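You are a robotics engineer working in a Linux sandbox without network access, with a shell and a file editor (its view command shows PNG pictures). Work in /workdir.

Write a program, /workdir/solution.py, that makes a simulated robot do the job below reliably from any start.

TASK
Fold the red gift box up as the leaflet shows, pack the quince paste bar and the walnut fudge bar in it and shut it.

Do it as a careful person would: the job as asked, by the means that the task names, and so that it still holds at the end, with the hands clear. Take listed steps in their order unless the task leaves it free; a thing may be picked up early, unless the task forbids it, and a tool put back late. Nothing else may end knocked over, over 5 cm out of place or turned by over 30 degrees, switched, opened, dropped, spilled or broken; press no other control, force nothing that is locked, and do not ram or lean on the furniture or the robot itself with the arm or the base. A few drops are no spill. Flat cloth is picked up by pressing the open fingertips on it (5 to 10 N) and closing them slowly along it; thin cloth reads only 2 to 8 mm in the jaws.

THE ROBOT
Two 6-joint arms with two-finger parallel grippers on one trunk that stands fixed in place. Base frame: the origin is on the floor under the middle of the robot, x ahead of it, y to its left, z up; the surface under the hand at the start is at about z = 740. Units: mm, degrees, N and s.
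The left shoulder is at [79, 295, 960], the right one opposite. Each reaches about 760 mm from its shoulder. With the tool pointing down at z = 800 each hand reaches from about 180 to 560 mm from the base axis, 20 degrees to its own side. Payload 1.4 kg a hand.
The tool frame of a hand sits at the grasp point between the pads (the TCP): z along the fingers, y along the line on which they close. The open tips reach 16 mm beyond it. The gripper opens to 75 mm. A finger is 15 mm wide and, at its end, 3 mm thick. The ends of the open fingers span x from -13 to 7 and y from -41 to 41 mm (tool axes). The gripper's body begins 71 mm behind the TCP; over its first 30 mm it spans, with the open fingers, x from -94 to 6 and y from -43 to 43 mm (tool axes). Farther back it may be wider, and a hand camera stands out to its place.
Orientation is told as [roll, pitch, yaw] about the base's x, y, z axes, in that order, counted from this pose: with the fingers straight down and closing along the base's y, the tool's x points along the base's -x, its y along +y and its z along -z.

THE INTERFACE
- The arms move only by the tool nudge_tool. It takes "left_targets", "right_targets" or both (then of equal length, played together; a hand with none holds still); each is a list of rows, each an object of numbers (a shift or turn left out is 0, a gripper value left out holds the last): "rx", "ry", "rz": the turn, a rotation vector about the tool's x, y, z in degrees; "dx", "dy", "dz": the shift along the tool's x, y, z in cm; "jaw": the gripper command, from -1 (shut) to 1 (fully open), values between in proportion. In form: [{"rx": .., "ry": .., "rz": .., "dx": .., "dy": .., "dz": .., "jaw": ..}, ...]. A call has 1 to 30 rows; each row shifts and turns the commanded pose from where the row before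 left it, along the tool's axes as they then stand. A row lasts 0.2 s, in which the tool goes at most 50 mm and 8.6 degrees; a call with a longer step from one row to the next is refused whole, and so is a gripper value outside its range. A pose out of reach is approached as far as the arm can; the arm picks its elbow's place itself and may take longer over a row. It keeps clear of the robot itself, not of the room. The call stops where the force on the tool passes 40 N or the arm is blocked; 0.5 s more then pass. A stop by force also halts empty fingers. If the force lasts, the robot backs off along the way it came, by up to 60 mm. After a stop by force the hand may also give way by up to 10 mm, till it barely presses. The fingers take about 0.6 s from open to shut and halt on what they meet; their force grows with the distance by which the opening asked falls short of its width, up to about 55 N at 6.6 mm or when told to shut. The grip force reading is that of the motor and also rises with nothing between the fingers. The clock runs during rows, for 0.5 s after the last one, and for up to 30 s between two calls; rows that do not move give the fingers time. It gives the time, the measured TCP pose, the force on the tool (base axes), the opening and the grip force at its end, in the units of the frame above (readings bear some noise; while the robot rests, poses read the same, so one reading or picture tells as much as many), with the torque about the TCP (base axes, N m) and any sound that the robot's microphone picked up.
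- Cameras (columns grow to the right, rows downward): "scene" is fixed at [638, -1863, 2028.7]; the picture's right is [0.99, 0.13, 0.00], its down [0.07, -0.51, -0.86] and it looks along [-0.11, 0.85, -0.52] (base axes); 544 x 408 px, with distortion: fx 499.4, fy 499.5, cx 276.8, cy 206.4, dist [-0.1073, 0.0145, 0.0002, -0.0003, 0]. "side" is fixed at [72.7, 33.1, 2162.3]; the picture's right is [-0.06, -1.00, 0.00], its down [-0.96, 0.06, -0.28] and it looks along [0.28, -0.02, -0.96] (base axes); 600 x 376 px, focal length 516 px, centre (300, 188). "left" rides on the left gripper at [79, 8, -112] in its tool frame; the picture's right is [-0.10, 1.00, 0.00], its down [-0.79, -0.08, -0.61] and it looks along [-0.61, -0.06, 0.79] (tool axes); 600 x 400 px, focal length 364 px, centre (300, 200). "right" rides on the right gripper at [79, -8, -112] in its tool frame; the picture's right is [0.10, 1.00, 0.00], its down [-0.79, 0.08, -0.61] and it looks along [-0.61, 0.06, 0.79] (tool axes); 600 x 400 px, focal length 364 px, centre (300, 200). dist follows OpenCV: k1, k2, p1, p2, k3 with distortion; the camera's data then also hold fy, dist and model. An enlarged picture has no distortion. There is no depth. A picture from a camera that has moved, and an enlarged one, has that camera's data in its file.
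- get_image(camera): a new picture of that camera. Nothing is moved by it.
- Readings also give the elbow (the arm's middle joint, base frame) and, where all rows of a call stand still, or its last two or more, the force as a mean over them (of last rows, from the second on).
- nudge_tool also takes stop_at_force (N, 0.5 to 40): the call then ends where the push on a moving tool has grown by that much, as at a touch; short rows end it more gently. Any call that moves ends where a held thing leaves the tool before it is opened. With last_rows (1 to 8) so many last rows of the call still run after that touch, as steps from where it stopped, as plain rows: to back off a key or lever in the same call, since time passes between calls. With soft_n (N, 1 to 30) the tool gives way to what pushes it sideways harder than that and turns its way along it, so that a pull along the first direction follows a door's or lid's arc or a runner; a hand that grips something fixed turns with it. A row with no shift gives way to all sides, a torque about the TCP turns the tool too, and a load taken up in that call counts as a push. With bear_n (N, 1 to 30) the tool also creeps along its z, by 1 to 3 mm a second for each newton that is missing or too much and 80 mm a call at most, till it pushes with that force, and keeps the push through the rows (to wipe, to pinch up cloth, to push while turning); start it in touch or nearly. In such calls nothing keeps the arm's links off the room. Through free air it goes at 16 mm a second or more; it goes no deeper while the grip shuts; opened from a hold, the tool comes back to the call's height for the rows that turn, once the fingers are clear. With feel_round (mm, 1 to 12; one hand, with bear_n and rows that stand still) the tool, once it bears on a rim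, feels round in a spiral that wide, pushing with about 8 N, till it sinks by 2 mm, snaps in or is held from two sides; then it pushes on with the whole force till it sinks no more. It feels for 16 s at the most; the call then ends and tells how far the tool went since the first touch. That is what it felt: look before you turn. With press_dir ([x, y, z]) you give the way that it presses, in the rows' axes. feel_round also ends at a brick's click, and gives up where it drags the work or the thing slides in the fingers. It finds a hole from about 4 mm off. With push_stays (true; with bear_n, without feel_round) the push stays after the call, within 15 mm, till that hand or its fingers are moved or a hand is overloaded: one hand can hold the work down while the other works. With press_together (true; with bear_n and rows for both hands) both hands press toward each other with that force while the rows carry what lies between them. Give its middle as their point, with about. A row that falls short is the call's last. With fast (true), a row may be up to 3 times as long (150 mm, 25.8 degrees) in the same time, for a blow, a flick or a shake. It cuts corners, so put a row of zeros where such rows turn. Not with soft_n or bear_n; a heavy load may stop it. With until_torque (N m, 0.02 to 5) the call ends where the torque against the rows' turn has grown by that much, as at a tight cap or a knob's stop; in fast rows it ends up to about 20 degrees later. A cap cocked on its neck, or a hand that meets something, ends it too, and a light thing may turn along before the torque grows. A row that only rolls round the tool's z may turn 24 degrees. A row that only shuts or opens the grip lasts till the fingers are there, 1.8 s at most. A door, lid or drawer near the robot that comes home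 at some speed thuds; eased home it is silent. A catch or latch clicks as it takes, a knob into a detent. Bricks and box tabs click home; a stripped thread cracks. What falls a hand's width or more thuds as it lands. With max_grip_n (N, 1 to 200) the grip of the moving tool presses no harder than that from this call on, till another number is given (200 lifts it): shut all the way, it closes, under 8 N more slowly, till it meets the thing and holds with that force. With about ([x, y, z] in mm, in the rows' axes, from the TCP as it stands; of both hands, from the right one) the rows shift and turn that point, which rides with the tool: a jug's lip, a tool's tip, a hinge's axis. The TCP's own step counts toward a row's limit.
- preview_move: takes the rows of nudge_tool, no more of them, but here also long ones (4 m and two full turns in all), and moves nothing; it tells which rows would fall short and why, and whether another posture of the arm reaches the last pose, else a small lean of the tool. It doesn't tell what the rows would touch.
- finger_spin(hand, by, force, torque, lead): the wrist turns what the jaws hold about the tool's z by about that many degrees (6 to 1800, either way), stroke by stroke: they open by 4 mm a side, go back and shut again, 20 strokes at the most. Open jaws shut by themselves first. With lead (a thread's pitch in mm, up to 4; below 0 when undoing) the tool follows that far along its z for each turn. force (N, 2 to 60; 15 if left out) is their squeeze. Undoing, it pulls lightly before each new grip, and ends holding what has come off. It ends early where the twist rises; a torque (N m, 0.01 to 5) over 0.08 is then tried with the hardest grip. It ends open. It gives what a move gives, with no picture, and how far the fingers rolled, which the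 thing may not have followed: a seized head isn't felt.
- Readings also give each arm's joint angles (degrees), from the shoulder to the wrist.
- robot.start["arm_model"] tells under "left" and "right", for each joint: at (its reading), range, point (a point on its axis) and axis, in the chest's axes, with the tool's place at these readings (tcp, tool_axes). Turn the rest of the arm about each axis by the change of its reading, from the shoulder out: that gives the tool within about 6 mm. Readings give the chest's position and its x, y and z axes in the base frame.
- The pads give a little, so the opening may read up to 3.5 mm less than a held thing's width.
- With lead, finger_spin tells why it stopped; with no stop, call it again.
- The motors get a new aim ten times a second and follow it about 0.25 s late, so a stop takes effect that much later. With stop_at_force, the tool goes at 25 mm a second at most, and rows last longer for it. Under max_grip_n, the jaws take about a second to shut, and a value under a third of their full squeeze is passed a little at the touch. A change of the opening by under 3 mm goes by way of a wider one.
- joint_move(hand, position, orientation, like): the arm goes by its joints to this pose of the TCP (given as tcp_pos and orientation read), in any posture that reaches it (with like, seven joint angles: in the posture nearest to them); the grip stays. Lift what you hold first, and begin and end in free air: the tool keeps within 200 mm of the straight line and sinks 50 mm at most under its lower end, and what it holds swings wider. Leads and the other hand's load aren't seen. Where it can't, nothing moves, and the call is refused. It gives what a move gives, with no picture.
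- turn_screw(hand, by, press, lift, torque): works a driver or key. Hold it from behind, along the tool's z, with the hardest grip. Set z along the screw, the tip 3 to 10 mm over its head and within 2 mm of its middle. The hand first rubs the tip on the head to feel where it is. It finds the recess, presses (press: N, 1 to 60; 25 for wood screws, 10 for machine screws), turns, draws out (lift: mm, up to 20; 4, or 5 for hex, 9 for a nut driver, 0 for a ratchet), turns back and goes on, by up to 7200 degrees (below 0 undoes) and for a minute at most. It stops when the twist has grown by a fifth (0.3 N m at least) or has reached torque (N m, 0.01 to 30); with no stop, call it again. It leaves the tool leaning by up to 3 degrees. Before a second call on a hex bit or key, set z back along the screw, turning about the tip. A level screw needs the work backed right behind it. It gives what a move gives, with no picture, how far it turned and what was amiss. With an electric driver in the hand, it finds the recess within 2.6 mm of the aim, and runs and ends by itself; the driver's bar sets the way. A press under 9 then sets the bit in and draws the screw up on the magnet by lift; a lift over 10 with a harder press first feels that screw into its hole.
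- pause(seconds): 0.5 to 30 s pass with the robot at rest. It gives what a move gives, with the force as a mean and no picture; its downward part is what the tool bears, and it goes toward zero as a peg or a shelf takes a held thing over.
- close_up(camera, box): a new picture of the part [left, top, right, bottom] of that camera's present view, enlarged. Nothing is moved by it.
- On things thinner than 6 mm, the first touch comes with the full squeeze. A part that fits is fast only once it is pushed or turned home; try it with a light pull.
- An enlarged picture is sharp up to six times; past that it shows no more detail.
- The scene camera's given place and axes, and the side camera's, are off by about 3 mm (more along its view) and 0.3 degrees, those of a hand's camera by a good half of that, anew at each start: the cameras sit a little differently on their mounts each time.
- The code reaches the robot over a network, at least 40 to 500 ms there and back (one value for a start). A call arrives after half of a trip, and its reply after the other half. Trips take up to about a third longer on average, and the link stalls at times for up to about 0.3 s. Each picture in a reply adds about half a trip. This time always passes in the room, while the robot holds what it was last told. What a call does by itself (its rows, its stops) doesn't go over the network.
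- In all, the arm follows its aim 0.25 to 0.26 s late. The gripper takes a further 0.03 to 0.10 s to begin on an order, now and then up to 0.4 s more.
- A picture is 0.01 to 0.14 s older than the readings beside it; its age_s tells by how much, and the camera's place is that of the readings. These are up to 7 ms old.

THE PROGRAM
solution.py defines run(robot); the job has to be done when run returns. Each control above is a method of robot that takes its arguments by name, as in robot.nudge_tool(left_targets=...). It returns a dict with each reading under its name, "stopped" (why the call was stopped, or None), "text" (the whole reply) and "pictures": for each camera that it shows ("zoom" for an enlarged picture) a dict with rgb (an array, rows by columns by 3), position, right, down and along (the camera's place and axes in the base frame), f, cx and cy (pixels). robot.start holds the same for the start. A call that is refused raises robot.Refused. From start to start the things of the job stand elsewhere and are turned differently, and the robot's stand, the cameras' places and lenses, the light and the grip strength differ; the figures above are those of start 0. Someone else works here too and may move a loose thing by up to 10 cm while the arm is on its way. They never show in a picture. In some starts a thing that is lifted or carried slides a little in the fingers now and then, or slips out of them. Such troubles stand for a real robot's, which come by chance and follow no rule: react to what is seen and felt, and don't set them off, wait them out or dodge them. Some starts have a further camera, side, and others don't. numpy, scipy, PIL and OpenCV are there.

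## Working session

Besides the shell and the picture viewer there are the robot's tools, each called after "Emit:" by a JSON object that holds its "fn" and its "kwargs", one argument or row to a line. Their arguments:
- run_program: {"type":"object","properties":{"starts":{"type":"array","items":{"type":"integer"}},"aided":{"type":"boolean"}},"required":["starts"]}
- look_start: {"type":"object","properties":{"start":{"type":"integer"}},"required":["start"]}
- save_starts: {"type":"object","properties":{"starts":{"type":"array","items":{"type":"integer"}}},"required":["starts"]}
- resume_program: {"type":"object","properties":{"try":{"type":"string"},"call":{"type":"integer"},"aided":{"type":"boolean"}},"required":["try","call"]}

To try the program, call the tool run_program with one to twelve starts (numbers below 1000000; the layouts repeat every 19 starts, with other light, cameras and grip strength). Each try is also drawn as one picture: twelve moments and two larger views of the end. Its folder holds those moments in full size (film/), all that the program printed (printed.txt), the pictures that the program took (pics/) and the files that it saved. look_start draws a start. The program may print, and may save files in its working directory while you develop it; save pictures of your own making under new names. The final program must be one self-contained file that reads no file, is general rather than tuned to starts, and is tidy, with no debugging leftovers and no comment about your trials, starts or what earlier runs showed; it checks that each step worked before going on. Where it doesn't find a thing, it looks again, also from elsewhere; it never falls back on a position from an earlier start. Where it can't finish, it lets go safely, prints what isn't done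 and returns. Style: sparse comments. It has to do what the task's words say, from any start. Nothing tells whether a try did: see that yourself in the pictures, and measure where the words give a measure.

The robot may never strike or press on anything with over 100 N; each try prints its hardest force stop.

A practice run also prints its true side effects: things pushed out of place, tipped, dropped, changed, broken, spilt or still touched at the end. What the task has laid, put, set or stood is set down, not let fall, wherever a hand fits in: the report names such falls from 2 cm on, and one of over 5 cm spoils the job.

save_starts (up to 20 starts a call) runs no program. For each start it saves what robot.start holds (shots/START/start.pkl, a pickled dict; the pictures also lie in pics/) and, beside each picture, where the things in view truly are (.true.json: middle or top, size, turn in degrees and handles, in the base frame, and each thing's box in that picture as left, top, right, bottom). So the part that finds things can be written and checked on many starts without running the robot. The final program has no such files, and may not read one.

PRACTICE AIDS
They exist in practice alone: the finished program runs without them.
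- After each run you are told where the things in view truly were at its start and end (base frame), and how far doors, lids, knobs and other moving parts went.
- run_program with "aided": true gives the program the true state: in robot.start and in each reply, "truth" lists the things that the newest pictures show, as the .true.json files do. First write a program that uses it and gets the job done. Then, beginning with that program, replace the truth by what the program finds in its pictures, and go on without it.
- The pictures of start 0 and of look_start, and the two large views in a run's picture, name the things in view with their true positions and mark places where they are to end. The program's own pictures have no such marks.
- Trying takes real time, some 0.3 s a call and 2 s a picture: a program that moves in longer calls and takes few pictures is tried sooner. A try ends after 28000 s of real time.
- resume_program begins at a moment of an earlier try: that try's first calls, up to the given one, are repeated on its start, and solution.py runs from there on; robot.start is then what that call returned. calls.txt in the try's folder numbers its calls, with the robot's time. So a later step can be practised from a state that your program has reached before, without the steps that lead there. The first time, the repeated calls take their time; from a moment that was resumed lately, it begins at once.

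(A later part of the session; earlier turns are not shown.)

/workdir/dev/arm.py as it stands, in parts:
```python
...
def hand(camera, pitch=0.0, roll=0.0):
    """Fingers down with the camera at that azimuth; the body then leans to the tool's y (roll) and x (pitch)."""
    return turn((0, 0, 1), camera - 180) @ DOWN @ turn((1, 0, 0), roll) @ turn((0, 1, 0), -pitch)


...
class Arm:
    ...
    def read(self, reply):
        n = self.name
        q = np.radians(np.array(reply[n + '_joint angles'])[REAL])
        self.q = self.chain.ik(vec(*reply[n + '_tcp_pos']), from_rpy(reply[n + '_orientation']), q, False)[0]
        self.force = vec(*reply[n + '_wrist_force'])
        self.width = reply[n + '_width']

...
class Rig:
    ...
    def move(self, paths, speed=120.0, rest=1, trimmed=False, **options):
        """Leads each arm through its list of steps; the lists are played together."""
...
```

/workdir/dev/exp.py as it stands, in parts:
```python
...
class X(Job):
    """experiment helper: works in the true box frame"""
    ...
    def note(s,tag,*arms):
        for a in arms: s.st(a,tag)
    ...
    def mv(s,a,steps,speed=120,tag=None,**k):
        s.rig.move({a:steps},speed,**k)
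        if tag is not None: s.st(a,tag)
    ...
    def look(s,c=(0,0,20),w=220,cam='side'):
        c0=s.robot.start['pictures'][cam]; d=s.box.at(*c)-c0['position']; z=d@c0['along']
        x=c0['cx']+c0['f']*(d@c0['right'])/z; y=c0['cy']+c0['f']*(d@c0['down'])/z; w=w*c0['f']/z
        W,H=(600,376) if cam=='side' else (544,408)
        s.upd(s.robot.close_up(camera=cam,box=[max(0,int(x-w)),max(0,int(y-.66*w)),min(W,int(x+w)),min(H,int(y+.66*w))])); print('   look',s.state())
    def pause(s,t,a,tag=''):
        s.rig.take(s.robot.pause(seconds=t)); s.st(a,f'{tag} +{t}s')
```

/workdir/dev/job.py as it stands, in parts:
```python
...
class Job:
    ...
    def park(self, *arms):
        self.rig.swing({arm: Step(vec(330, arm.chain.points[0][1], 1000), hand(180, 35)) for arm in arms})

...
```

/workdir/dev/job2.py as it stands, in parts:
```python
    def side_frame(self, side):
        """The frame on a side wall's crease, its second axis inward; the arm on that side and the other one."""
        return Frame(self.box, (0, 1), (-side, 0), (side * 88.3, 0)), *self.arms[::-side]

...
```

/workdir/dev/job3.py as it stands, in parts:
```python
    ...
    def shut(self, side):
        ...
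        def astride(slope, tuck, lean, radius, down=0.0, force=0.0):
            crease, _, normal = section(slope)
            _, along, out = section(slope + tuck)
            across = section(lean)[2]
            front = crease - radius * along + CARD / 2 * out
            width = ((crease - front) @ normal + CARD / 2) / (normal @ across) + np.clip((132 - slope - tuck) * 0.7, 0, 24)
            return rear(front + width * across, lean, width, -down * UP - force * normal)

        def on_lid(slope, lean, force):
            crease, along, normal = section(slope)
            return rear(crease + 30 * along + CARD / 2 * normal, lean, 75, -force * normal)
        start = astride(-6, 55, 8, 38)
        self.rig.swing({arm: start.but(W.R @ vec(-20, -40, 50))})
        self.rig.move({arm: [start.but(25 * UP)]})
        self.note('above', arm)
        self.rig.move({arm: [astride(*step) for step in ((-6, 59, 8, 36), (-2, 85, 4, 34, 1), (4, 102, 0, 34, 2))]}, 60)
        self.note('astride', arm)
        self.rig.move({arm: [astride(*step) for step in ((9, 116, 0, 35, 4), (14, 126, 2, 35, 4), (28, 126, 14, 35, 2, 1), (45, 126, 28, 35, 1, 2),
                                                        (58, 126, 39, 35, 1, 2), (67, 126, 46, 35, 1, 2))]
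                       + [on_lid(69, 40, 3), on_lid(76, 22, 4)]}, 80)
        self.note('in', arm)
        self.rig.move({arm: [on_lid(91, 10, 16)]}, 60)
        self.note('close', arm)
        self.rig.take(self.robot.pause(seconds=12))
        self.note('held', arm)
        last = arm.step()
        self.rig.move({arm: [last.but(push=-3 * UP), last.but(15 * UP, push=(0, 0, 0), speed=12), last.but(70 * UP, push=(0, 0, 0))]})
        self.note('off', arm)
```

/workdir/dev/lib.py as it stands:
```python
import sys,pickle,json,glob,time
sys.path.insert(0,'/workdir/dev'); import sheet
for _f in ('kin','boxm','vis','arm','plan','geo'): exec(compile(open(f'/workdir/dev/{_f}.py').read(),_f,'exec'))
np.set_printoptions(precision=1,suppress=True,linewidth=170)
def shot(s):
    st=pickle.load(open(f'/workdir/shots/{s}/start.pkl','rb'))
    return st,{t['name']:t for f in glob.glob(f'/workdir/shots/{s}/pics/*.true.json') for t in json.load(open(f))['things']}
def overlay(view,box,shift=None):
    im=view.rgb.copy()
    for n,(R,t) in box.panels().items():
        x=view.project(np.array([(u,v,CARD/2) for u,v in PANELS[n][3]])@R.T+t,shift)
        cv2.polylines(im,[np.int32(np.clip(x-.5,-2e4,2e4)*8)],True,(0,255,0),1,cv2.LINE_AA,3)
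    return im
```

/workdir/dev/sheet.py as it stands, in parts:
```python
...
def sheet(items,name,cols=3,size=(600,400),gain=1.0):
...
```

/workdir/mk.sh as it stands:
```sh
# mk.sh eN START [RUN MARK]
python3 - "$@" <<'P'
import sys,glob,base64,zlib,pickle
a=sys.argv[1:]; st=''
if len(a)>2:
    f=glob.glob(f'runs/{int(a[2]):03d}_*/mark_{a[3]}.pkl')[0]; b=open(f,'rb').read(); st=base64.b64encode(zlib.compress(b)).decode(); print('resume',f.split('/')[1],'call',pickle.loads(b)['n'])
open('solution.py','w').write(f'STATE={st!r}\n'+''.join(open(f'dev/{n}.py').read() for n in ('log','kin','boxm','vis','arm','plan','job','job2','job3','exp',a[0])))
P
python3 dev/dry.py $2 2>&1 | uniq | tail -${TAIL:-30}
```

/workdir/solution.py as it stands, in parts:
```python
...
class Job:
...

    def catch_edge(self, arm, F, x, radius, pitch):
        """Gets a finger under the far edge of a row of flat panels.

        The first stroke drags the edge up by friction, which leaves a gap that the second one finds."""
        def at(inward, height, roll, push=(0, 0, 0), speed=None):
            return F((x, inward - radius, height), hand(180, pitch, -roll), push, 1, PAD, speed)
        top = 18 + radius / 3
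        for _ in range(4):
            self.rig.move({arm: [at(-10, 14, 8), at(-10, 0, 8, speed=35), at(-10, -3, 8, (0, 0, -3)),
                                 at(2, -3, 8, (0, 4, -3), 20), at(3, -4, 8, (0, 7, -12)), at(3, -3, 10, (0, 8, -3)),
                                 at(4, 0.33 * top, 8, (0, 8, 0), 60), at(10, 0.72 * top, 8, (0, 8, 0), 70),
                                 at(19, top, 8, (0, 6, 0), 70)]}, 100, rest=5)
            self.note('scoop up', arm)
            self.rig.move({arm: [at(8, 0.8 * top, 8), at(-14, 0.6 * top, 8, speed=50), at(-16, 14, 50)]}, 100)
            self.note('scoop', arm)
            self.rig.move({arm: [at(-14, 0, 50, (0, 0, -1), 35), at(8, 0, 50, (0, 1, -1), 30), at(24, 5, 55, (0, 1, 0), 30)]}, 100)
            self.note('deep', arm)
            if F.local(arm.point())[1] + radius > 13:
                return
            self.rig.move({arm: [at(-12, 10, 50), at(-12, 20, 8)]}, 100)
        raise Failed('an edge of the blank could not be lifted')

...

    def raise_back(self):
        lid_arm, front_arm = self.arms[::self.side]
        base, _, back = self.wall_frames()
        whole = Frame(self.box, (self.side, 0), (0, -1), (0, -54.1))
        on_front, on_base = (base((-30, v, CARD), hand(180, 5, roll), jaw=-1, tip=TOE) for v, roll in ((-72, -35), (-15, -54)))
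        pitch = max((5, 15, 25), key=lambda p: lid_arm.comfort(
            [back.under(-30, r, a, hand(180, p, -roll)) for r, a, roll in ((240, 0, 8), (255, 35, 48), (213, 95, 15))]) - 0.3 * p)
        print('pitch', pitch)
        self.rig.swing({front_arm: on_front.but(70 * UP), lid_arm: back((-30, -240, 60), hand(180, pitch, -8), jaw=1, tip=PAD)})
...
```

View /workdir/pics/s.png

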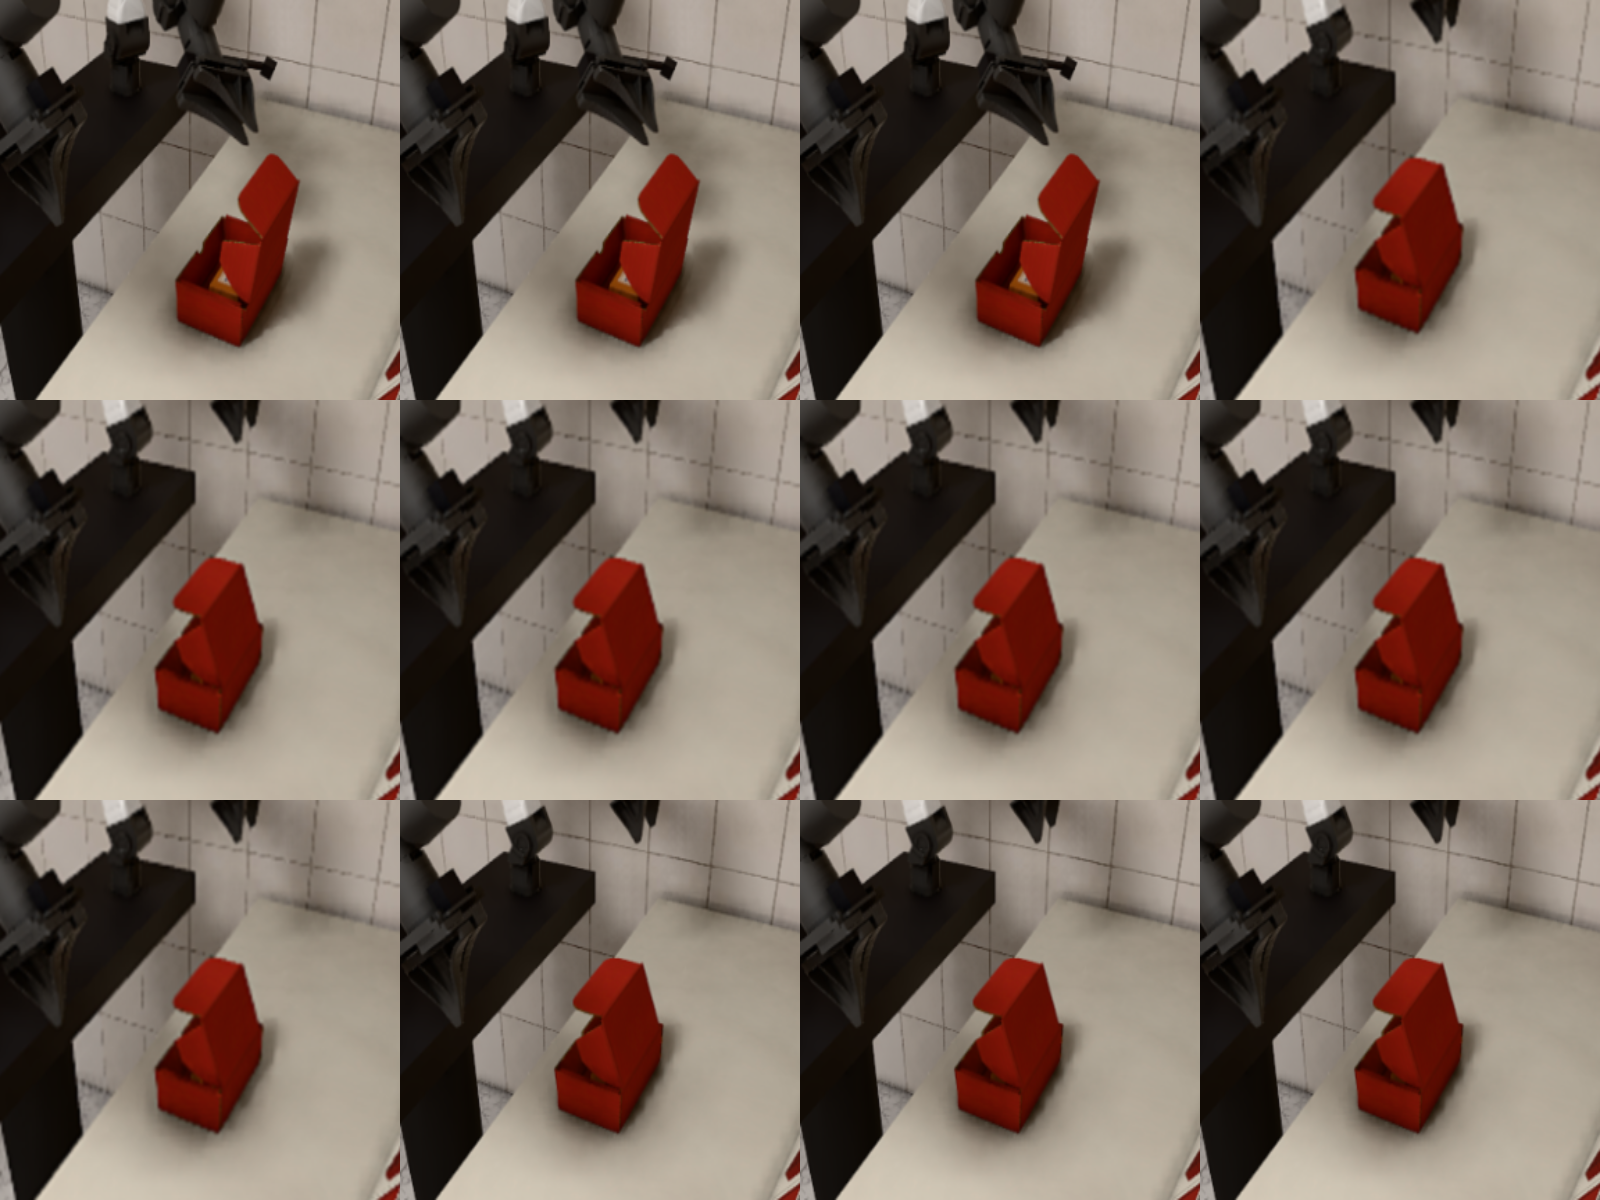

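```bash
cd /workdir; python3 - <<'E'
s=open('dev/job3.py').read()
i=s.index("        self.rig.move({arm: [astride(*step) for step in ((9, 116")
j=s.index("        self.rig.move({arm: [on_lid(91, 10, 16)]}")
s=s[:i]+'''        self.rig.move({arm: [astride(*step) for step in ((9, 114, 0, 37, 4), (14, 122, 2, 38, 4), (28, 122, 14, 38, 2, 1.5), (45, 122, 28, 38, 1.5, 2.5),
                                                        (58, 122, 39, 38, 1.5, 3), (69, 122, 46, 38, 1.5, 3))]}, 80)
        self.note('in', arm)
        self.rig.move({arm: [on_lid(72, 42, 4), on_lid(78, 22, 4)]}, 80)
        self.note('open', arm)
'''+s[j:]
s=s.replace("np.clip((132 - slope - tuck) * 0.7, 0, 24)","np.clip((130 - slope - tuck) * 0.7, 0, 24)")
open('dev/job3.py','w').write(s)
E
sh mk.sh e28 17 066 tuck
```

```text
resume 066_start17 call 240
sim time 32.29999999999997
```

Emit:
{"fn": "resume_program", "kwargs": {
  "try": "066_start17",
  "call": 240,
  "aided": true
}}

```text
start 17: the program crashed; ended at 598 s after 6 calls; force stops 0; side effects: gift box lid is still touched; gift box flap is still touched; picture: runs/072_start17/film.png
truly, at the start (base frame, mm): red gift box middle [458.0, -45.0, 741.0], turned -49.0 degrees; quince paste bar middle [435.0, 341.0, 749.0], turned -130.0 degrees; red gift box inside top [461.0, -43.0, 743.0], turned -49.0 degrees; walnut fudge bar middle [392.0, -300.0, 749.0], turned -36.0 degrees; red gift box left inner wall middle [333.0, 101.0, 741.0], turned to 0.0 degrees (shut 90.0, open 0.0); red gift box left wall top middle [356.0, 74.0, 741.0], turned to 0.0 degrees (shut 90.0, open 0.0); red gift box left front ear middle [322.0, -18.0, 741.0], turned to -0.0 degrees (shut 90.0, open 0.0); red gift box left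 outer wall middle [379.0, 47.0, 741.0], turned to -0.0 degrees (shut 90.0, open 0.0); red gift box left back ear middle [452.0, 93.0, 741.0], turned to 0.0 degrees (shut 90.0, open 0.0); red gift box front wall middle [392.0, -101.0, 741.0], turned to 0.0 degrees (shut 90.0, open 0.0); red gift box left lid wing middle [522.0, 143.0, 741.0], turned to 0.0 degrees (shut 90.0, open 0.0); red gift box back wall middle [524.0, 11.0, 741.0], turned to -0.0 degrees (shut 90.0, open 0.0); red gift box right front ear middle [464.0, -183.0, 741.0], turned to -0.0 degrees (shut 90.0, open 0.0); red gift box lid middle [588.0, 66.0, 741.0], turned to -0.0 degrees (shut 90.0, open 0.0); red gift box right outer wall middle [536.0, -137.0, 741.0], turned to -0.0 degrees (shut 90.0, open 0.0)
truly, at the end (base frame, mm): red gift box middle [413.0, -11.0, 754.0], turned -91.0 degrees; quince paste bar middle [423.0, -8.0, 782.0], turned 91.0 degrees; red gift box inside top [417.0, -11.0, 755.0], turned -91.0 degrees; walnut fudge bar middle [415.0, -4.0, 765.0], turned 88.0 degrees; red gift box lid middle [455.0, -12.0, 844.0], turned to 58.5 degrees (shut 90.0, open 0.0); red gift box tuck flap middle [396.0, -11.0, 872.0], turned to 75.7 degrees (shut 90.0, open 0.0); red gift box left lid wing middle [437.0, 66.0, 829.0], turned to 88.9 degrees (shut 90.0, open 0.0); red gift box front wall middle [364.0, -10.0, 799.0], turned to 82.8 degrees (shut 90.0, open 0.0); red gift box left wall top middle [429.0, 74.0, 818.0], turned to 78.8 degrees (shut 90.0, open 0.0); red gift box left inner wall middle [422.0, 70.0, 787.0], turned to 100.4 degrees (shut 90.0, open 0.0); red gift box back wall middle [476.0, -12.0, 772.0], turned to 83.6 degrees (shut 90.0, open 0.0); red gift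 box right lid wing middle [435.0, -89.0, 829.0], turned to 89.6 degrees (shut 90.0, open 0.0); red gift box left outer wall middle [422.0, 77.0, 786.0], turned to 89.6 degrees (shut 90.0, open 0.0); red gift box left back ear middle [454.0, 73.0, 779.0], turned to 89.4 degrees (shut 90.0, open 0.0); red gift box right wall top middle [427.0, -97.0, 818.0], turned to 82.3 degrees (shut 90.0, open 0.0); red gift box right inner wall middle [419.0, -93.0, 787.0], turned to 97.0 degrees (shut 90.0, open 0.0)
truly, parts that move: red gift box left inner wall turns from 90 (shut) to 0 (open) degrees: 0 at the start, 0 to 100.4 on the way, 100.4 at the end; red gift box left wall top turns from 90 (shut) to 0 (open) degrees: 0 at the start, 0 to 79.1 on the way, 78.8 at the end; red gift box left front ear turns from 90 (shut) to 0 (open) degrees: -0 at the start, -0 to 89.5 on the way, 89.4 at the end; red gift box left outer wall turns from 90 (shut) to 0 (open) degrees: -0 at the start, -0 to 89.7 on the way, 89.6 at the end; red gift box left back ear turns from 90 (shut) to 0 (open) degrees: 0 at the start, 0 to 89.5 on the way, 89.4 at the end; red gift box front wall turns from 90 (shut) to 0 (open) degrees: 0 at the start, 0 to 84.7 on the way, 82.8 at the end; red gift box left lid wing turns from 90 (shut) to 0 (open) degrees: 0 at the start, 0 to 88.9 on the way, 88.9 at the end; red gift box back wall turns from 90 (shut) to 0 (open) degrees: -0 at the start, -0 to 91.2 on the way, 83.6 at the end
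above l 242 tip (-8 106 233) err (0 -6 -3) rot (-1 0 0) F (-3 -7 -3) w57.2 g0 | innerL=100 topL=79 outerL=90 bearL=89 wingL=89 back=84 lid=-1.0 tuck=57 topR=82 innerR=97 wingR=90 bearR=89 box 433,-5,741 -93 0
astride l 243 tip (-7 74 167) err (-2 -2 -4) rot (0 1 0) F (0 0 4) w51.6 g0 | innerL=100 topL=79 outerL=90 bearL=89 wingL=89 back=84 lid=16 tuck=86 topR=82 innerR=97 wingR=90 bearR=89 box 433,-5,741 -93 0
in l 244 tip (-5 -17 86) err (-2 6 7) rot (0 1 1) F (0 1 4) w40.2 g2 | innerL=100 topL=79 fearL=90 outerL=90 front=85 wingL=89 back=91 fearR=89 lid=70 tuck=115 topR=82 wingR=90 box 432,-4,741 -93 0
open l 245 tip (-5 19 100) err (-6 -14 -18) rot (-4 2 0) F (-3 -3 6) w75.0 g0 | innerL=100 topL=79 fearL=90 outerL=90 bearL=90 front=83 wingL=89 back=91 lid=43 tuck=70 topR=82 wingR=90 box 409,-7,741 -92 0
real time 23.2 calls 246
Traceback (most recent call last):
  File "solution.py", line 1133, in run
    try: go(robot)
         ~~^^^^^^^
  File "solution.py", line 1209, in go
    x.shut(-1); x.park(x.L); x.look(w=130); x.mark('shut')
    ~~~~~~^^^^
  File "solution.py", line 1111, in shut
    self.rig.move({arm: [on_lid(91, 10, 16)]}, 60)
    ~~~~~~~~~~~~~^^^^^^^^^^^^^^^^^^^^^^^^^^^^^^^^^
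  File "solution.py", line 566, in move
    self.play(rows, **options)
    ~~~~~~~~~^^^^^^^^^^^^^^^^^
  File "solution.py", line 529, in play
    raise Failed(why or re.search('.*out of reach.*', reply['text'])[0])
<run_path>.Failed: stopped in row 4 (left hand): the arm was blocked (hand on something outside); the commanded pose is now the measured one
```

```bash
cd /workdir; python3 - <<'E'
s=open('dev/job3.py').read()
s=s.replace("(69, 122, 46, 38, 1.5, 3))]}, 80)","(67, 122, 44, 38, 1.5, 3))]}, 80)")
s=s.replace("[on_lid(72, 42, 4), on_lid(78, 22, 4)]}, 80)","[on_lid(68, 24, 3, 44), on_lid(70, 10, 3, 58), on_lid(78, 8, 4)]}, 80)")
s=s.replace("def on_lid(slope, lean, force):","def on_lid(slope, lean, force, width=75):").replace("normal, lean, 75, -force","normal, lean, width, -force")
open('dev/job3.py','w').write(s)
E
sh mk.sh e28 17 066 tuck
```

```text
resume 066_start17 call 240
sim time 32.499999999999964
```

Emit:
{"fn": "resume_program", "kwargs": {
  "try": "066_start17",
  "call": 240,
  "aided": true
}}

```text
start 17: the program ran to its end; ended at 617 s after 10 calls; force stops 0; side effects: none; picture: runs/073_start17/film.png
truly, at the start (base frame, mm): red gift box middle [458.0, -45.0, 741.0], turned -49.0 degrees; quince paste bar middle [435.0, 341.0, 749.0], turned -130.0 degrees; red gift box inside top [461.0, -43.0, 743.0], turned -49.0 degrees; walnut fudge bar middle [392.0, -300.0, 749.0], turned -36.0 degrees; red gift box left inner wall middle [333.0, 101.0, 741.0], turned to 0.0 degrees (shut 90.0, open 0.0); red gift box left wall top middle [356.0, 74.0, 741.0], turned to 0.0 degrees (shut 90.0, open 0.0); red gift box left front ear middle [322.0, -18.0, 741.0], turned to -0.0 degrees (shut 90.0, open 0.0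); red gift box left outer wall middle [379.0, 47.0, 741.0], turned to -0.0 degrees (shut 90.0, open 0.0); red gift box left back ear middle [452.0, 93.0, 741.0], turned to 0.0 degrees (shut 90.0, open 0.0); red gift box front wall middle [392.0, -101.0, 741.0], turned to 0.0 degrees (shut 90.0, open 0.0); red gift box left lid wing middle [522.0, 143.0, 741.0], turned to 0.0 degrees (shut 90.0, open 0.0); red gift box back wall middle [524.0, 11.0, 741.0], turned to -0.0 degrees (shut 90.0, open 0.0); red gift box right front ear middle [464.0, -183.0, 741.0], turned to -0.0 degrees (shut 90.0, open 0.0); red gift box lid middle [588.0, 66.0, 741.0], turned to -0.0 degrees (shut 90.0, open 0.0); red gift box right outer wall middle [536.0, -137.0, 741.0], turned to -0.0 degrees (shut 90.0, open 0.0)
truly, at the end (base frame, mm): red gift box middle [430.0, -1.0, 741.0], turned -92.0 degrees; quince paste bar middle [431.0, 2.0, 771.0], turned 89.0 degrees; red gift box inside top [434.0, -1.0, 743.0], turned -92.0 degrees; walnut fudge bar middle [429.0, 6.0, 752.0], turned 87.0 degrees; red gift box left wall top middle [433.0, 84.0, 807.0], turned to 78.7 degrees (shut 90.0, open 0.0); red gift box right wall top middle [426.0, -86.0, 807.0], turned to 82.1 degrees (shut 90.0, open 0.0); red gift box left front ear middle [399.0, 85.0, 775.0], turned to 89.4 degrees (shut 90.0, open 0.0); red gift box right front ear middle [392.0, -85.0, 775.0], turned to 89.4 degrees (shut 90.0, open 0.0); red gift box left outer wall middle [433.0, 87.0, 774.0], turned to 89.6 degrees (shut 90.0, open 0.0); red gift box left lid wing middle [441.0, 76.0, 786.0], turned to 89.1 degrees (shut 90.0, open 0.0); red gift box left inner wall middle [433.0, 80.0, 776.0], turned to 100.6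 degrees (shut 90.0, open 0.0); red gift box right outer wall middle [426.0, -90.0, 774.0], turned to 89.5 degrees (shut 90.0, open 0.0); red gift box right lid wing middle [435.0, -79.0, 786.0], turned to 89.6 degrees (shut 90.0, open 0.0); red gift box right inner wall middle [426.0, -83.0, 775.0], turned to 97.2 degrees (shut 90.0, open 0.0); red gift box right back ear middle [461.0, -88.0, 775.0], turned to 89.5 degrees (shut 90.0, open 0.0); red gift box tuck flap middle [382.0, 1.0, 786.0], turned to 83.9 degrees (shut 90.0, open 0.0)
truly, parts that move: red gift box left inner wall turns from 90 (shut) to 0 (open) degrees: 0 at the start, 0 to 100.6 on the way, 100.6 at the end; red gift box left wall top turns from 90 (shut) to 0 (open) degrees: 0 at the start, 0 to 79.1 on the way, 78.7 at the end; red gift box left front ear turns from 90 (shut) to 0 (open) degrees: -0 at the start, -0 to 89.5 on the way, 89.4 at the end; red gift box left outer wall turns from 90 (shut) to 0 (open) degrees: -0 at the start, -0 to 89.7 on the way, 89.6 at the end; red gift box left back ear turns from 90 (shut) to 0 (open) degrees: 0 at the start, 0 to 89.4 on the way, 89.4 at the end; red gift box front wall turns from 90 (shut) to 0 (open) degrees: 0 at the start, 0 to 84.7 on the way, 83.1 at the end; red gift box left lid wing turns from 90 (shut) to 0 (open) degrees: 0 at the start, 0 to 89.1 on the way, 89.1 at the end; red gift box back wall turns from 90 (shut) to 0 (open) degrees: -0 at the start, -0 to 91.2 on the way, 91.2 at the end
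above l 242 tip (-8 106 233) err (0 -6 -3) rot (-1 0 0) F (-3 -7 -3) w57.2 g0 | innerL=100 topL=79 outerL=90 bearL=89 wingL=89 back=84 lid=-1.0 tuck=57 topR=82 innerR=97 wingR=90 bearR=89 box 433,-5,741 -93 0
astride l 243 tip (-8 72 166) err (-1 -1 -3) rot (0 1 0) F (-1 0 4) w51.6 g0 | innerL=100 topL=79 outerL=90 bearL=89 wingL=89 back=84 lid=15 tuck=87 topR=82 innerR=97 wingR=90 bearR=89 box 433,-5,741 -93 0
in l 244 tip (-6 -19 88) err (-2 7 7) rot (1 1 1) F (0 2 3) w36.6 g2 | innerL=100 topL=79 fearL=90 outerL=90 front=85 wingL=89 back=91 fearR=89 lid=71 tuck=114 topR=82 wingR=90 box 434,-5,741 -93 0
open l 245 tip (-7 -19 77) err (-1 -1 6) rot (0 1 0) F (0 1 5) w75.0 g0 | innerL=100 topL=79 fearL=90 outerL=90 front=83 wingL=89 fearR=90 lid=79 tuck=96 topR=82 innerR=97 wingR=90 box 434,-5,741 -93 0
close l 246 tip (-9 -15 59) err (3 -5 7) rot (-1 1 -2) F (-4 -3 18) w75.0 g0 | innerL=101 topL=79 fearL=90 outerL=90 front=83 wingL=89 fearR=89 lid=98 tuck=81 topR=82 innerR=97 wingR=90 box 432,-3,741 -93 0
held l 247 tip (-10 -13 58) err (3 -7 8) rot (-2 1 -2) F (-3 -2 17) w75.0 g0 | innerL=101 topL=79 fearL=89 outerL=90 front=83 wingL=89 fearR=89 lid=100 tuck=78 topR=82 innerR=97 wingR=90 box 432,-3,741 -93 0
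off l 248 tip (-11 -17 133) err (6 -1 3) rot (1 -1 -1) F (0 -2 -2) w75.0 g0 | innerL=101 topL=79 fearL=89 outerL=90 bearL=89 front=83 wingL=89 fearR=89 lid=93 tuck=84 topR=82 wingR=90 box 430,-1,741 -92 0
   look innerL=101 topL=79 fearL=89 outerL=90 wingL=89 fearR=89 outerR=90 tuck=84 topR=82 innerR=97 wingR=90 bearR=90 box 430,-1,741 -92 0
MARK shut 250
real time 50.6 calls 250
```

```bash
cd /workdir; cat > dev/e29.py <<'E'
def go(robot):
    x=X(robot); W,arm,_=x.side_frame(-1)
    def on(v,h,push=(0,0,0),speed=None): return W((v,80,66+h),hand(270,30,0),push,-1,(7,0,16.5),speed)
    x.go(arm,on(-30,60)); x.look((0,75,30),w=25,cam='scene')
    for push,t in (((-4,0,-14),2),((-4,0,-14),6)):
        x.mv(arm,[on(-20,20),on(-20,0,speed=35),on(-20,-5,(0,0,-12)),on(-30,-5,push,20)],tag='press'); x.pause(t,arm)
        x.mv(arm,[on(-30,0,(-1,0,-2)),on(-30,5,speed=15),on(-30,30,speed=15)],tag='off'); x.pause(3,arm)
    x.park(x.L); x.look(w=130,cam='scene')
E
sh mk.sh e29 17 073 shut
```

```text
resume 073_start17 call 250
sim time 34.99999999999999
```

Emit:
{"fn": "resume_program", "kwargs": {
  "try": "073_start17",
  "call": 250,
  "aided": true
}}

```text
start 17: the program ran to its end; ended at 654 s after 12 calls; force stops 0; side effects: none; picture: runs/074_start17/film.png
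truly, at the start (base frame, mm): red gift box middle [458.0, -45.0, 741.0], turned -49.0 degrees; quince paste bar middle [435.0, 341.0, 749.0], turned -130.0 degrees; red gift box inside top [461.0, -43.0, 743.0], turned -49.0 degrees; walnut fudge bar middle [392.0, -300.0, 749.0], turned -36.0 degrees; red gift box left inner wall middle [333.0, 101.0, 741.0], turned to 0.0 degrees (shut 90.0, open 0.0); red gift box left wall top middle [356.0, 74.0, 741.0], turned to 0.0 degrees (shut 90.0, open 0.0); red gift box left front ear middle [322.0, -18.0, 741.0], turned to -0.0 degrees (shut 90.0, open 0.0); red gift box left outer wall middle [379.0, 47.0, 741.0], turned to -0.0 degrees (shut 90.0, open 0.0); red gift box left back ear middle [452.0, 93.0, 741.0], turned to 0.0 degrees (shut 90.0, open 0.0); red gift box front wall middle [392.0, -101.0, 741.0], turned to 0.0 degrees (shut 90.0, open 0.0); red gift box left lid wing middle [522.0, 143.0, 741.0], turned to 0.0 degrees (shut 90.0, open 0.0); red gift box back wall middle [524.0, 11.0, 741.0], turned to -0.0 degrees (shut 90.0, open 0.0); red gift box right front ear middle [464.0, -183.0, 741.0], turned to -0.0 degrees (shut 90.0, open 0.0); red gift box lid middle [588.0, 66.0, 741.0], turned to -0.0 degrees (shut 90.0, open 0.0); red gift box right outer wall middle [536.0, -137.0, 741.0], turned to -0.0 degrees (shut 90.0, open 0.0)
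truly, at the end (base frame, mm): red gift box middle [420.0, 2.0, 741.0], turned -91.0 degrees; quince paste bar middle [422.0, 5.0, 771.0], turned 91.0 degrees; red gift box inside top [424.0, 2.0, 743.0], turned -91.0 degrees; walnut fudge bar middle [419.0, 9.0, 752.0], turned 88.0 degrees; red gift box left wall top middle [422.0, 87.0, 807.0], turned to 78.7 degrees (shut 90.0, open 0.0); red gift box right wall top middle [418.0, -83.0, 807.0], turned to 82.1 degrees (shut 90.0, open 0.0); red gift box left front ear middle [388.0, 88.0, 775.0], turned to 89.4 degrees (shut 90.0, open 0.0); red gift box left outer wall middle [422.0, 91.0, 774.0], turned to 89.6 degrees (shut 90.0, open 0.0); red gift box right front ear middle [384.0, -82.0, 775.0], turned to 89.4 degrees (shut 90.0, open 0.0); red gift box left lid wing middle [429.0, 79.0, 786.0], turned to 89.1 degrees (shut 90.0, open 0.0); red gift box left inner wall middle [421.0, 83.0, 776.0], turned to 100.6 degrees (shut 90.0, open 0.0); red gift box right outer wall middle [418.0, -86.0, 774.0], turned to 89.6 degrees (shut 90.0, open 0.0); red gift box right lid wing middle [427.0, -75.0, 786.0], turned to 89.6 degrees (shut 90.0, open 0.0); red gift box right inner wall middle [419.0, -79.0, 775.0], turned to 97.2 degrees (shut 90.0, open 0.0); red gift box left back ear middle [456.0, 87.0, 775.0], turned to 89.4 degrees (shut 90.0, open 0.0); red gift box right back ear middle [453.0, -84.0, 775.0], turned to 89.4 degrees (shut 90.0, open 0.0)
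truly, parts that move: red gift box left inner wall turns from 90 (shut) to 0 (open) degrees: 0 at the start, 0 to 100.6 on the way, 100.6 at the end; red gift box left wall top turns from 90 (shut) to 0 (open) degrees: 0 at the start, 0 to 79.1 on the way, 78.7 at the end; red gift box left front ear turns from 90 (shut) to 0 (open) degrees: -0 at the start, -0 to 89.5 on the way, 89.4 at the end; red gift box left outer wall turns from 90 (shut) to 0 (open) degrees: -0 at the start, -0 to 89.6 on the way, 89.6 at the end; red gift box left back ear turns from 90 (shut) to 0 (open) degrees: 0 at the start, 0 to 89.4 on the way, 89.4 at the end; red gift box front wall turns from 90 (shut) to 0 (open) degrees: 0 at the start, 0 to 84.7 on the way, 83.1 at the end; red gift box left lid wing turns from 90 (shut) to 0 (open) degrees: 0 at the start, 0 to 89.1 on the way, 89.1 at the end; red gift box back wall turns from 90 (shut) to 0 (open) degrees: -0 at the start, -0 to 91.2 on the way, 83 at the end
   look innerL=101 topL=79 fearL=89 front=83 wingL=89 back=83 fearR=89 lid=93 tuck=84 topR=82 innerR=97 wingR=90 box 430,-1,741 -92 0
press l 253 tip (-6 -21 60) err (-2 -9 1) rot (-2 2 -1) F (-2 4 14) w0.0 g35 | innerL=101 topL=79 fearL=89 front=83 wingL=89 back=83 fearR=89 lid=100 tuck=79 topR=82 innerR=97 wingR=90 box 430,-1,741 -92 0
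 +2s l 254 tip (-6 -21 60) err (-2 -9 1) rot (-2 2 -1) F (-3 4 15) w0.0 g34 | innerL=101 topL=79 fearL=89 front=83 wingL=89 back=83 fearR=89 lid=100 tuck=79 topR=82 innerR=97 wingR=90 box 430,-1,741 -92 0
off l 255 tip (-10 -28 90) err (4 4 6) rot (2 -1 -1) F (0 -1 -2) w0.0 g34 | innerL=101 topL=79 fearL=89 front=83 wingL=89 back=83 fearR=89 lid=93 tuck=84 topR=82 innerR=97 wingR=90 box 425,1,741 -91 0
 +3s l 256 tip (-10 -28 90) err (3 3 6) rot (1 -1 -1) F (0 0 -3) w0.0 g34 | innerL=101 topL=79 fearL=89 front=83 wingL=89 back=83 fearR=89 lid=93 tuck=84 topR=82 innerR=97 wingR=90 box 425,1,741 -91 0
press l 257 tip (-6 -17 61) err (-1 -8 0) rot (-2 1 -1) F (-2 5 15) w0.0 g34 | innerL=101 topL=79 fearL=89 front=83 wingL=89 back=83 fearR=89 lid=100 tuck=79 topR=82 innerR=97 wingR=90 box 425,1,741 -91 0
 +6s l 258 tip (-6 -16 61) err (-1 -8 0) rot (-2 1 -1) F (-2 4 14) w0.0 g34 | innerL=101 topL=79 fearL=89 front=83 wingL=89 back=83 fearR=89 lid=100 tuck=79 topR=82 innerR=97 wingR=90 box 424,1,741 -91 0
off l 259 tip (-9 -22 91) err (3 3 5) rot (1 -1 -1) F (0 0 -2) w0.0 g34 | innerL=101 topL=79 fearL=89 front=83 wingL=89 back=83 fearR=89 lid=93 tuck=84 topR=82 innerR=97 wingR=90 box 420,2,741 -91 0
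 +3s l 260 tip (-9 -22 92) err (3 3 4) rot (1 -1 -1) F (0 -1 -2) w0.0 g34 | innerL=101 topL=79 fearL=89 front=83 wingL=89 back=83 fearR=89 lid=93 tuck=84 topR=82 innerR=97 wingR=90 box 420,2,741 -91 0
   look innerL=101 topL=79 fearL=89 outerL=90 bearL=89 wingL=89 fearR=89 outerR=90 topR=82 innerR=97 wingR=90 bearR=89 box 420,2,741 -91 0
real time 62.6 calls 262
```

```bash
cd /workdir
python3 - <<'E'
import sys; sys.path.insert(0,'dev')
from lib import *
items=[]
for s in (0,3,6,9,22,30):
    st,T=shot(s)
    for c in ('left','right'): items.append((f'{s} {c}',st['pictures'][c]['rgb']))
sheet.sheet(items,'s',4,(450,300),1.0)
E
```

```text
(no output)
```

View /workdir/pics/s.png

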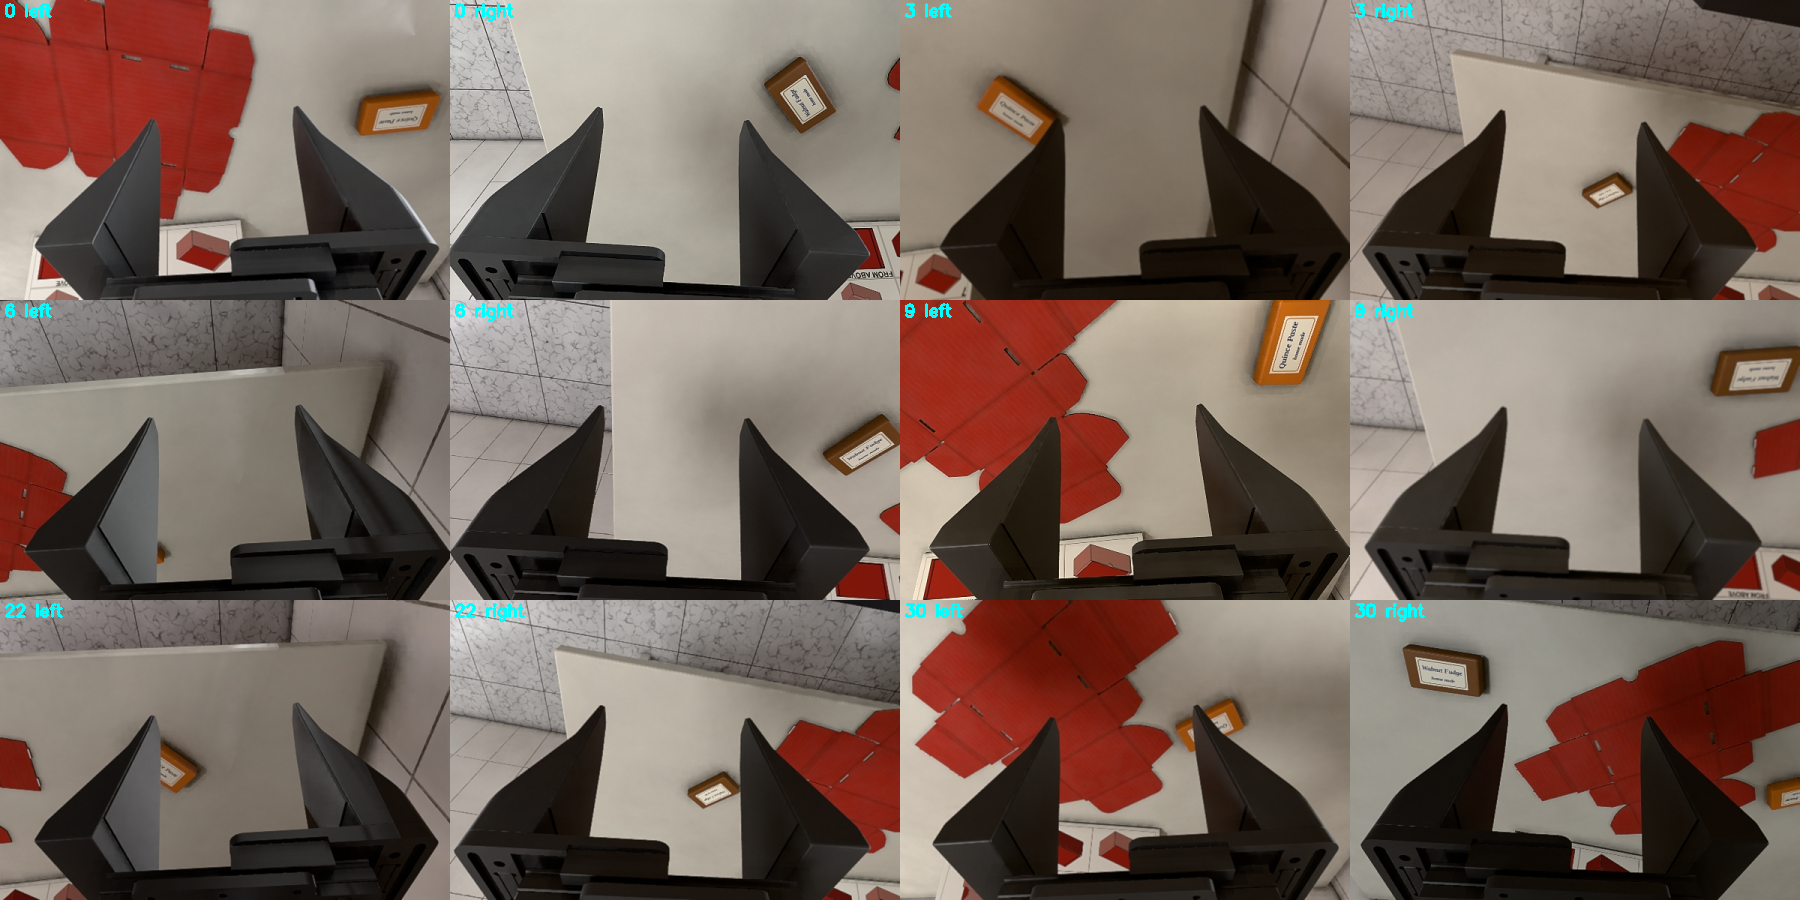

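```bash
cd /workdir; f=$(ls -d runs/043_*); python3 - $f <<'E'
import sys,re
s=open(sys.argv[1]+'/solution.py').read()
i=s.index('    def catch_edge'); print(s[i:s.index('    def ',i+10)])
i=s.index('    def raise_back'); print(s[i:s.index('    def ',i+10)][:2600])
E
cut -c1-190 $f/printed.txt | head -14; echo; cut -c1-190 runs/052_*/printed.txt | head -22
```

```text
    def catch_edge(self, arm, F, x, radius, pitch):
        """Gets a finger under the far edge of a row of flat panels.

        The first stroke drags the edge up by friction, which leaves a gap that the second one finds."""
    
    def raise_back(self):
        lid_arm, front_arm = self.arms[::self.side]
        base, _, back = self.wall_frames()
        whole = Frame(self.box, (self.side, 0), (0, -1), (0, -54.1))
        on_front, on_base = (base((-30, v, CARD), hand(180, 5, roll), jaw=-1, tip=TOE) for v, roll in ((-72, -35), (-15, -54)))
        pitch = max((5, 15, 25), key=lambda p: lid_arm.comfort(
            [back.under(-30, r, a, hand(180, p, -roll)) for r, a, roll in ((240, 0, 8), (255, 35, 48), (213, 95, 15))]) - 0.3 * p)
        print('pitch', pitch)
        self.rig.swing({front_arm: on_front.but(70 * UP), lid_arm: back((-30, -240, 60), hand(180, pitch, -8), jaw=1, tip=PAD)})
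        self.hold(front_arm, on_front, 20)
        self.note('hold', front_arm)
        self.catch_edge(lid_arm, back, -30, 229.4, pitch)

    
pitch 25
hold r 42 tip (-36 -74 -3) err (6 2 3) rot (-1 -1 0) F (-2 -4 27) w0.0 |  box 443,-34,741 -19 0
scoop up l 43 tip (-31 274 43) err (-3 0 2) rot (1 1 0) F (-1 6 -2) w75.1 | back=5 lid=7 tuck=2.2 box 443,-33,742 -19 0
scoop l 44 tip (-38 292 31) err (3 1 1) rot (0 0 0) F (-5 -1 0) w75.1 | tuck=1.3 box 443,-33,742 -19 0
catch l 45 tip (-29 276 8) err (-6 4 1) rot (0 1 0) F (0 5 -3) w75.1 | back=0.8 lid=1.0 tuck=1.2 box 443,-33,742 -19 0
whole l 47 tip (-35 164 237) err (2 4 -2) rot (1 -1 0) F (1 2 -2) w75.1 | outerL=4 front=35 back=12 lid=10 outerR=3 tuck=3 box 440,-43,773 -19 35
whole down l 48 tip (-35 253 73) err (0 -2 6) rot (-1 0 0) F (-1 -1 2) w75.1 | outerL=2.9 front=13 back=1.2 lid=1.7 outerR=2.7 tuck=1.8 box 443,-35,754 -19 13
free r 49 tip (-28 -12 37) err (1 1 1) rot (0 0 0) F (0 1 2) w0.0 | outerL=0.9 front=13 back=1.1 lid=1.6 outerR=0.9 tuck=1.7 box 439,-37,754 -20 13
hold r 50 tip (-26 -11 -2) err (-2 -4 2) rot (-2 2 0) F (-1 -6 21) w0.0 | outerL=0.7 front=13 back=13 lid=10 outerR=0.7 tuck=3 box 441,-34,741 -20 0
curl top l 51 tip (-34 14 209) err (5 5 2) rot (0 -1 0) F (-6 3 -3) w75.1 | outerL=0.7 front=13 back=93 lid=10 outerR=0.7 tuck=4 box 441,-34,741 -20 0
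curl off l 52 tip (-35 170 28) err (0 2 -1) rot (0 -1 0) F (-5 -4 2) w0.0 | outerL=0.7 front=13 back=43 lid=0.8 outerR=0.7 tuck=1.4 box 441,-34,741 -20 0
MARK curl 52
pushed l 53 tip (-24 17 33) err (5 -4 5) rot (0 -1 -1) F (-4 6 8) w0.0 | bearL=-4 front=13 back=137 lid=-5 tuck=1.4 bearR=-4 box 441,-34,741 -20 0
pushed l 54 tip (-24 17 32) err (6 -5 4) rot (0 -1 -1) F (-5 7 9) w0.0 | bearL=-6 front=13 back=138 lid=-6 tuck=1.4 bearR=-6 box 441,-34,741 -20 0

pushed l 53 tip (-22 18 35) err (3 -3 4) rot (-1 -1 0) F (0 5 7) w0.1 | bearL=-1.6 front=13 back=135 lid=-4 bearR=-1.6 box 440,-35,741 -20 0
pushed l 54 tip (-23 14 26) err (4 -7 1) rot (0 -2 -1) F (-2 8 23) w0.1 | bearL=-18 front=13 back=144 lid=-14 bearR=-18 box 440,-35,741 -20 0
held l 55 tip (-23 12 23) err (4 -5 5) rot (0 -1 -1) F (0 6 20) w0.1 | bearL=-39 front=13 back=150 lid=-22 tuck=-5 bearR=-39 box 440,-35,741 -20 0
back off l 58 tip (-25 141 80) err (5 0 5) rot (0 -1 0) F (0 0 -2) w0.1 | bearL=-17 front=13 back=86 lid=-7 tuck=-1.3 bearR=-17 box 440,-35,741 -20 0
MARK back 58
hold l 64 tip (-37 24 -1) err (2 2 1) rot (1 1 1) F (-2 1 18) w0.1 | bearL=-17 front=13 back=76 lid=-7 bearR=-17 box 440,-35,741 -20 0
pushed r 65 tip (-21 -17 33) err (2 4 6) rot (1 0 0) F (-3 -7 8) w0.0 | fearL=-5 bearL=-17 front=138 back=75 fearR=-5 lid=-7 bearR=-17 box 440,-35,741 -20 0
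pushed r 66 tip (-23 -11 22) err (4 7 5) rot (0 -1 0) F (-4 -13 22) w0.0 | fearL=-34 bearL=-17 front=150 back=75 fearR=-34 lid=-7 bearR=-17 box 440,-35,741 -20 0
held r 67 tip (-24 -8 15) err (4 3 12) rot (1 0 0) F (-3 -9 17) w0.0 | fearL=-76 bearL=-17 front=161 back=75 fearR=-76 lid=-7 bearR=-17 box 441,-35,741 -20 0
front off r 71 tip (-26 -141 83) err (6 2 2) rot (1 -1 0) F (2 1 -2) w0.0 | fearL=-42 bearL=-17 front=94 back=75 fearR=-42 lid=-7 tuck=-1.3 box 441,-35,741 -20 0
MARK walls 71
around l 73 tip (-47 -60 46) err (2 3 2) rot (1 0 0) F (0 1 1) w56.5 | fearL=-42 bearL=-17 front=94 back=75 fearR=-42 lid=-7 bearR=-17 box 441,-35,741 -20 0
gripped l 74 tip (-46 -56 46) err (2 3 2) rot (1 0 0) F (0 -1 4) w2.7 | fearL=-42 bearL=-17 front=90 back=75 fearR=-42 lid=-7 bearR=-17 box 439,-38,741 -20 0
turned l 75 tip (-46 -55 46) err (-2 5 2) rot (1 0 1) F (3 2 4) w2.7 | fearL=-42 bearL=-17 front=90 back=74 fearR=-42 lid=-7 bearR=-17 box 422,-4,742 -91 0
let go l 76 tip (-47 -56 131) err (-1 6 -1) rot (1 0 1) F (1 -1 -2) w48.5 | fearL=-42 bearL=-17 front=87 back=74 fearR=-42 lid=-7 tuck=-1.3 box 422,-4,741 -91 0
MARK A 76
   look fearL=-42 bearL=-17 front=87 back=74 fearR=-42 lid=-7 tuck=-1.3 box 422,-4,741 -91 0
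real time 137.5 calls 77
```

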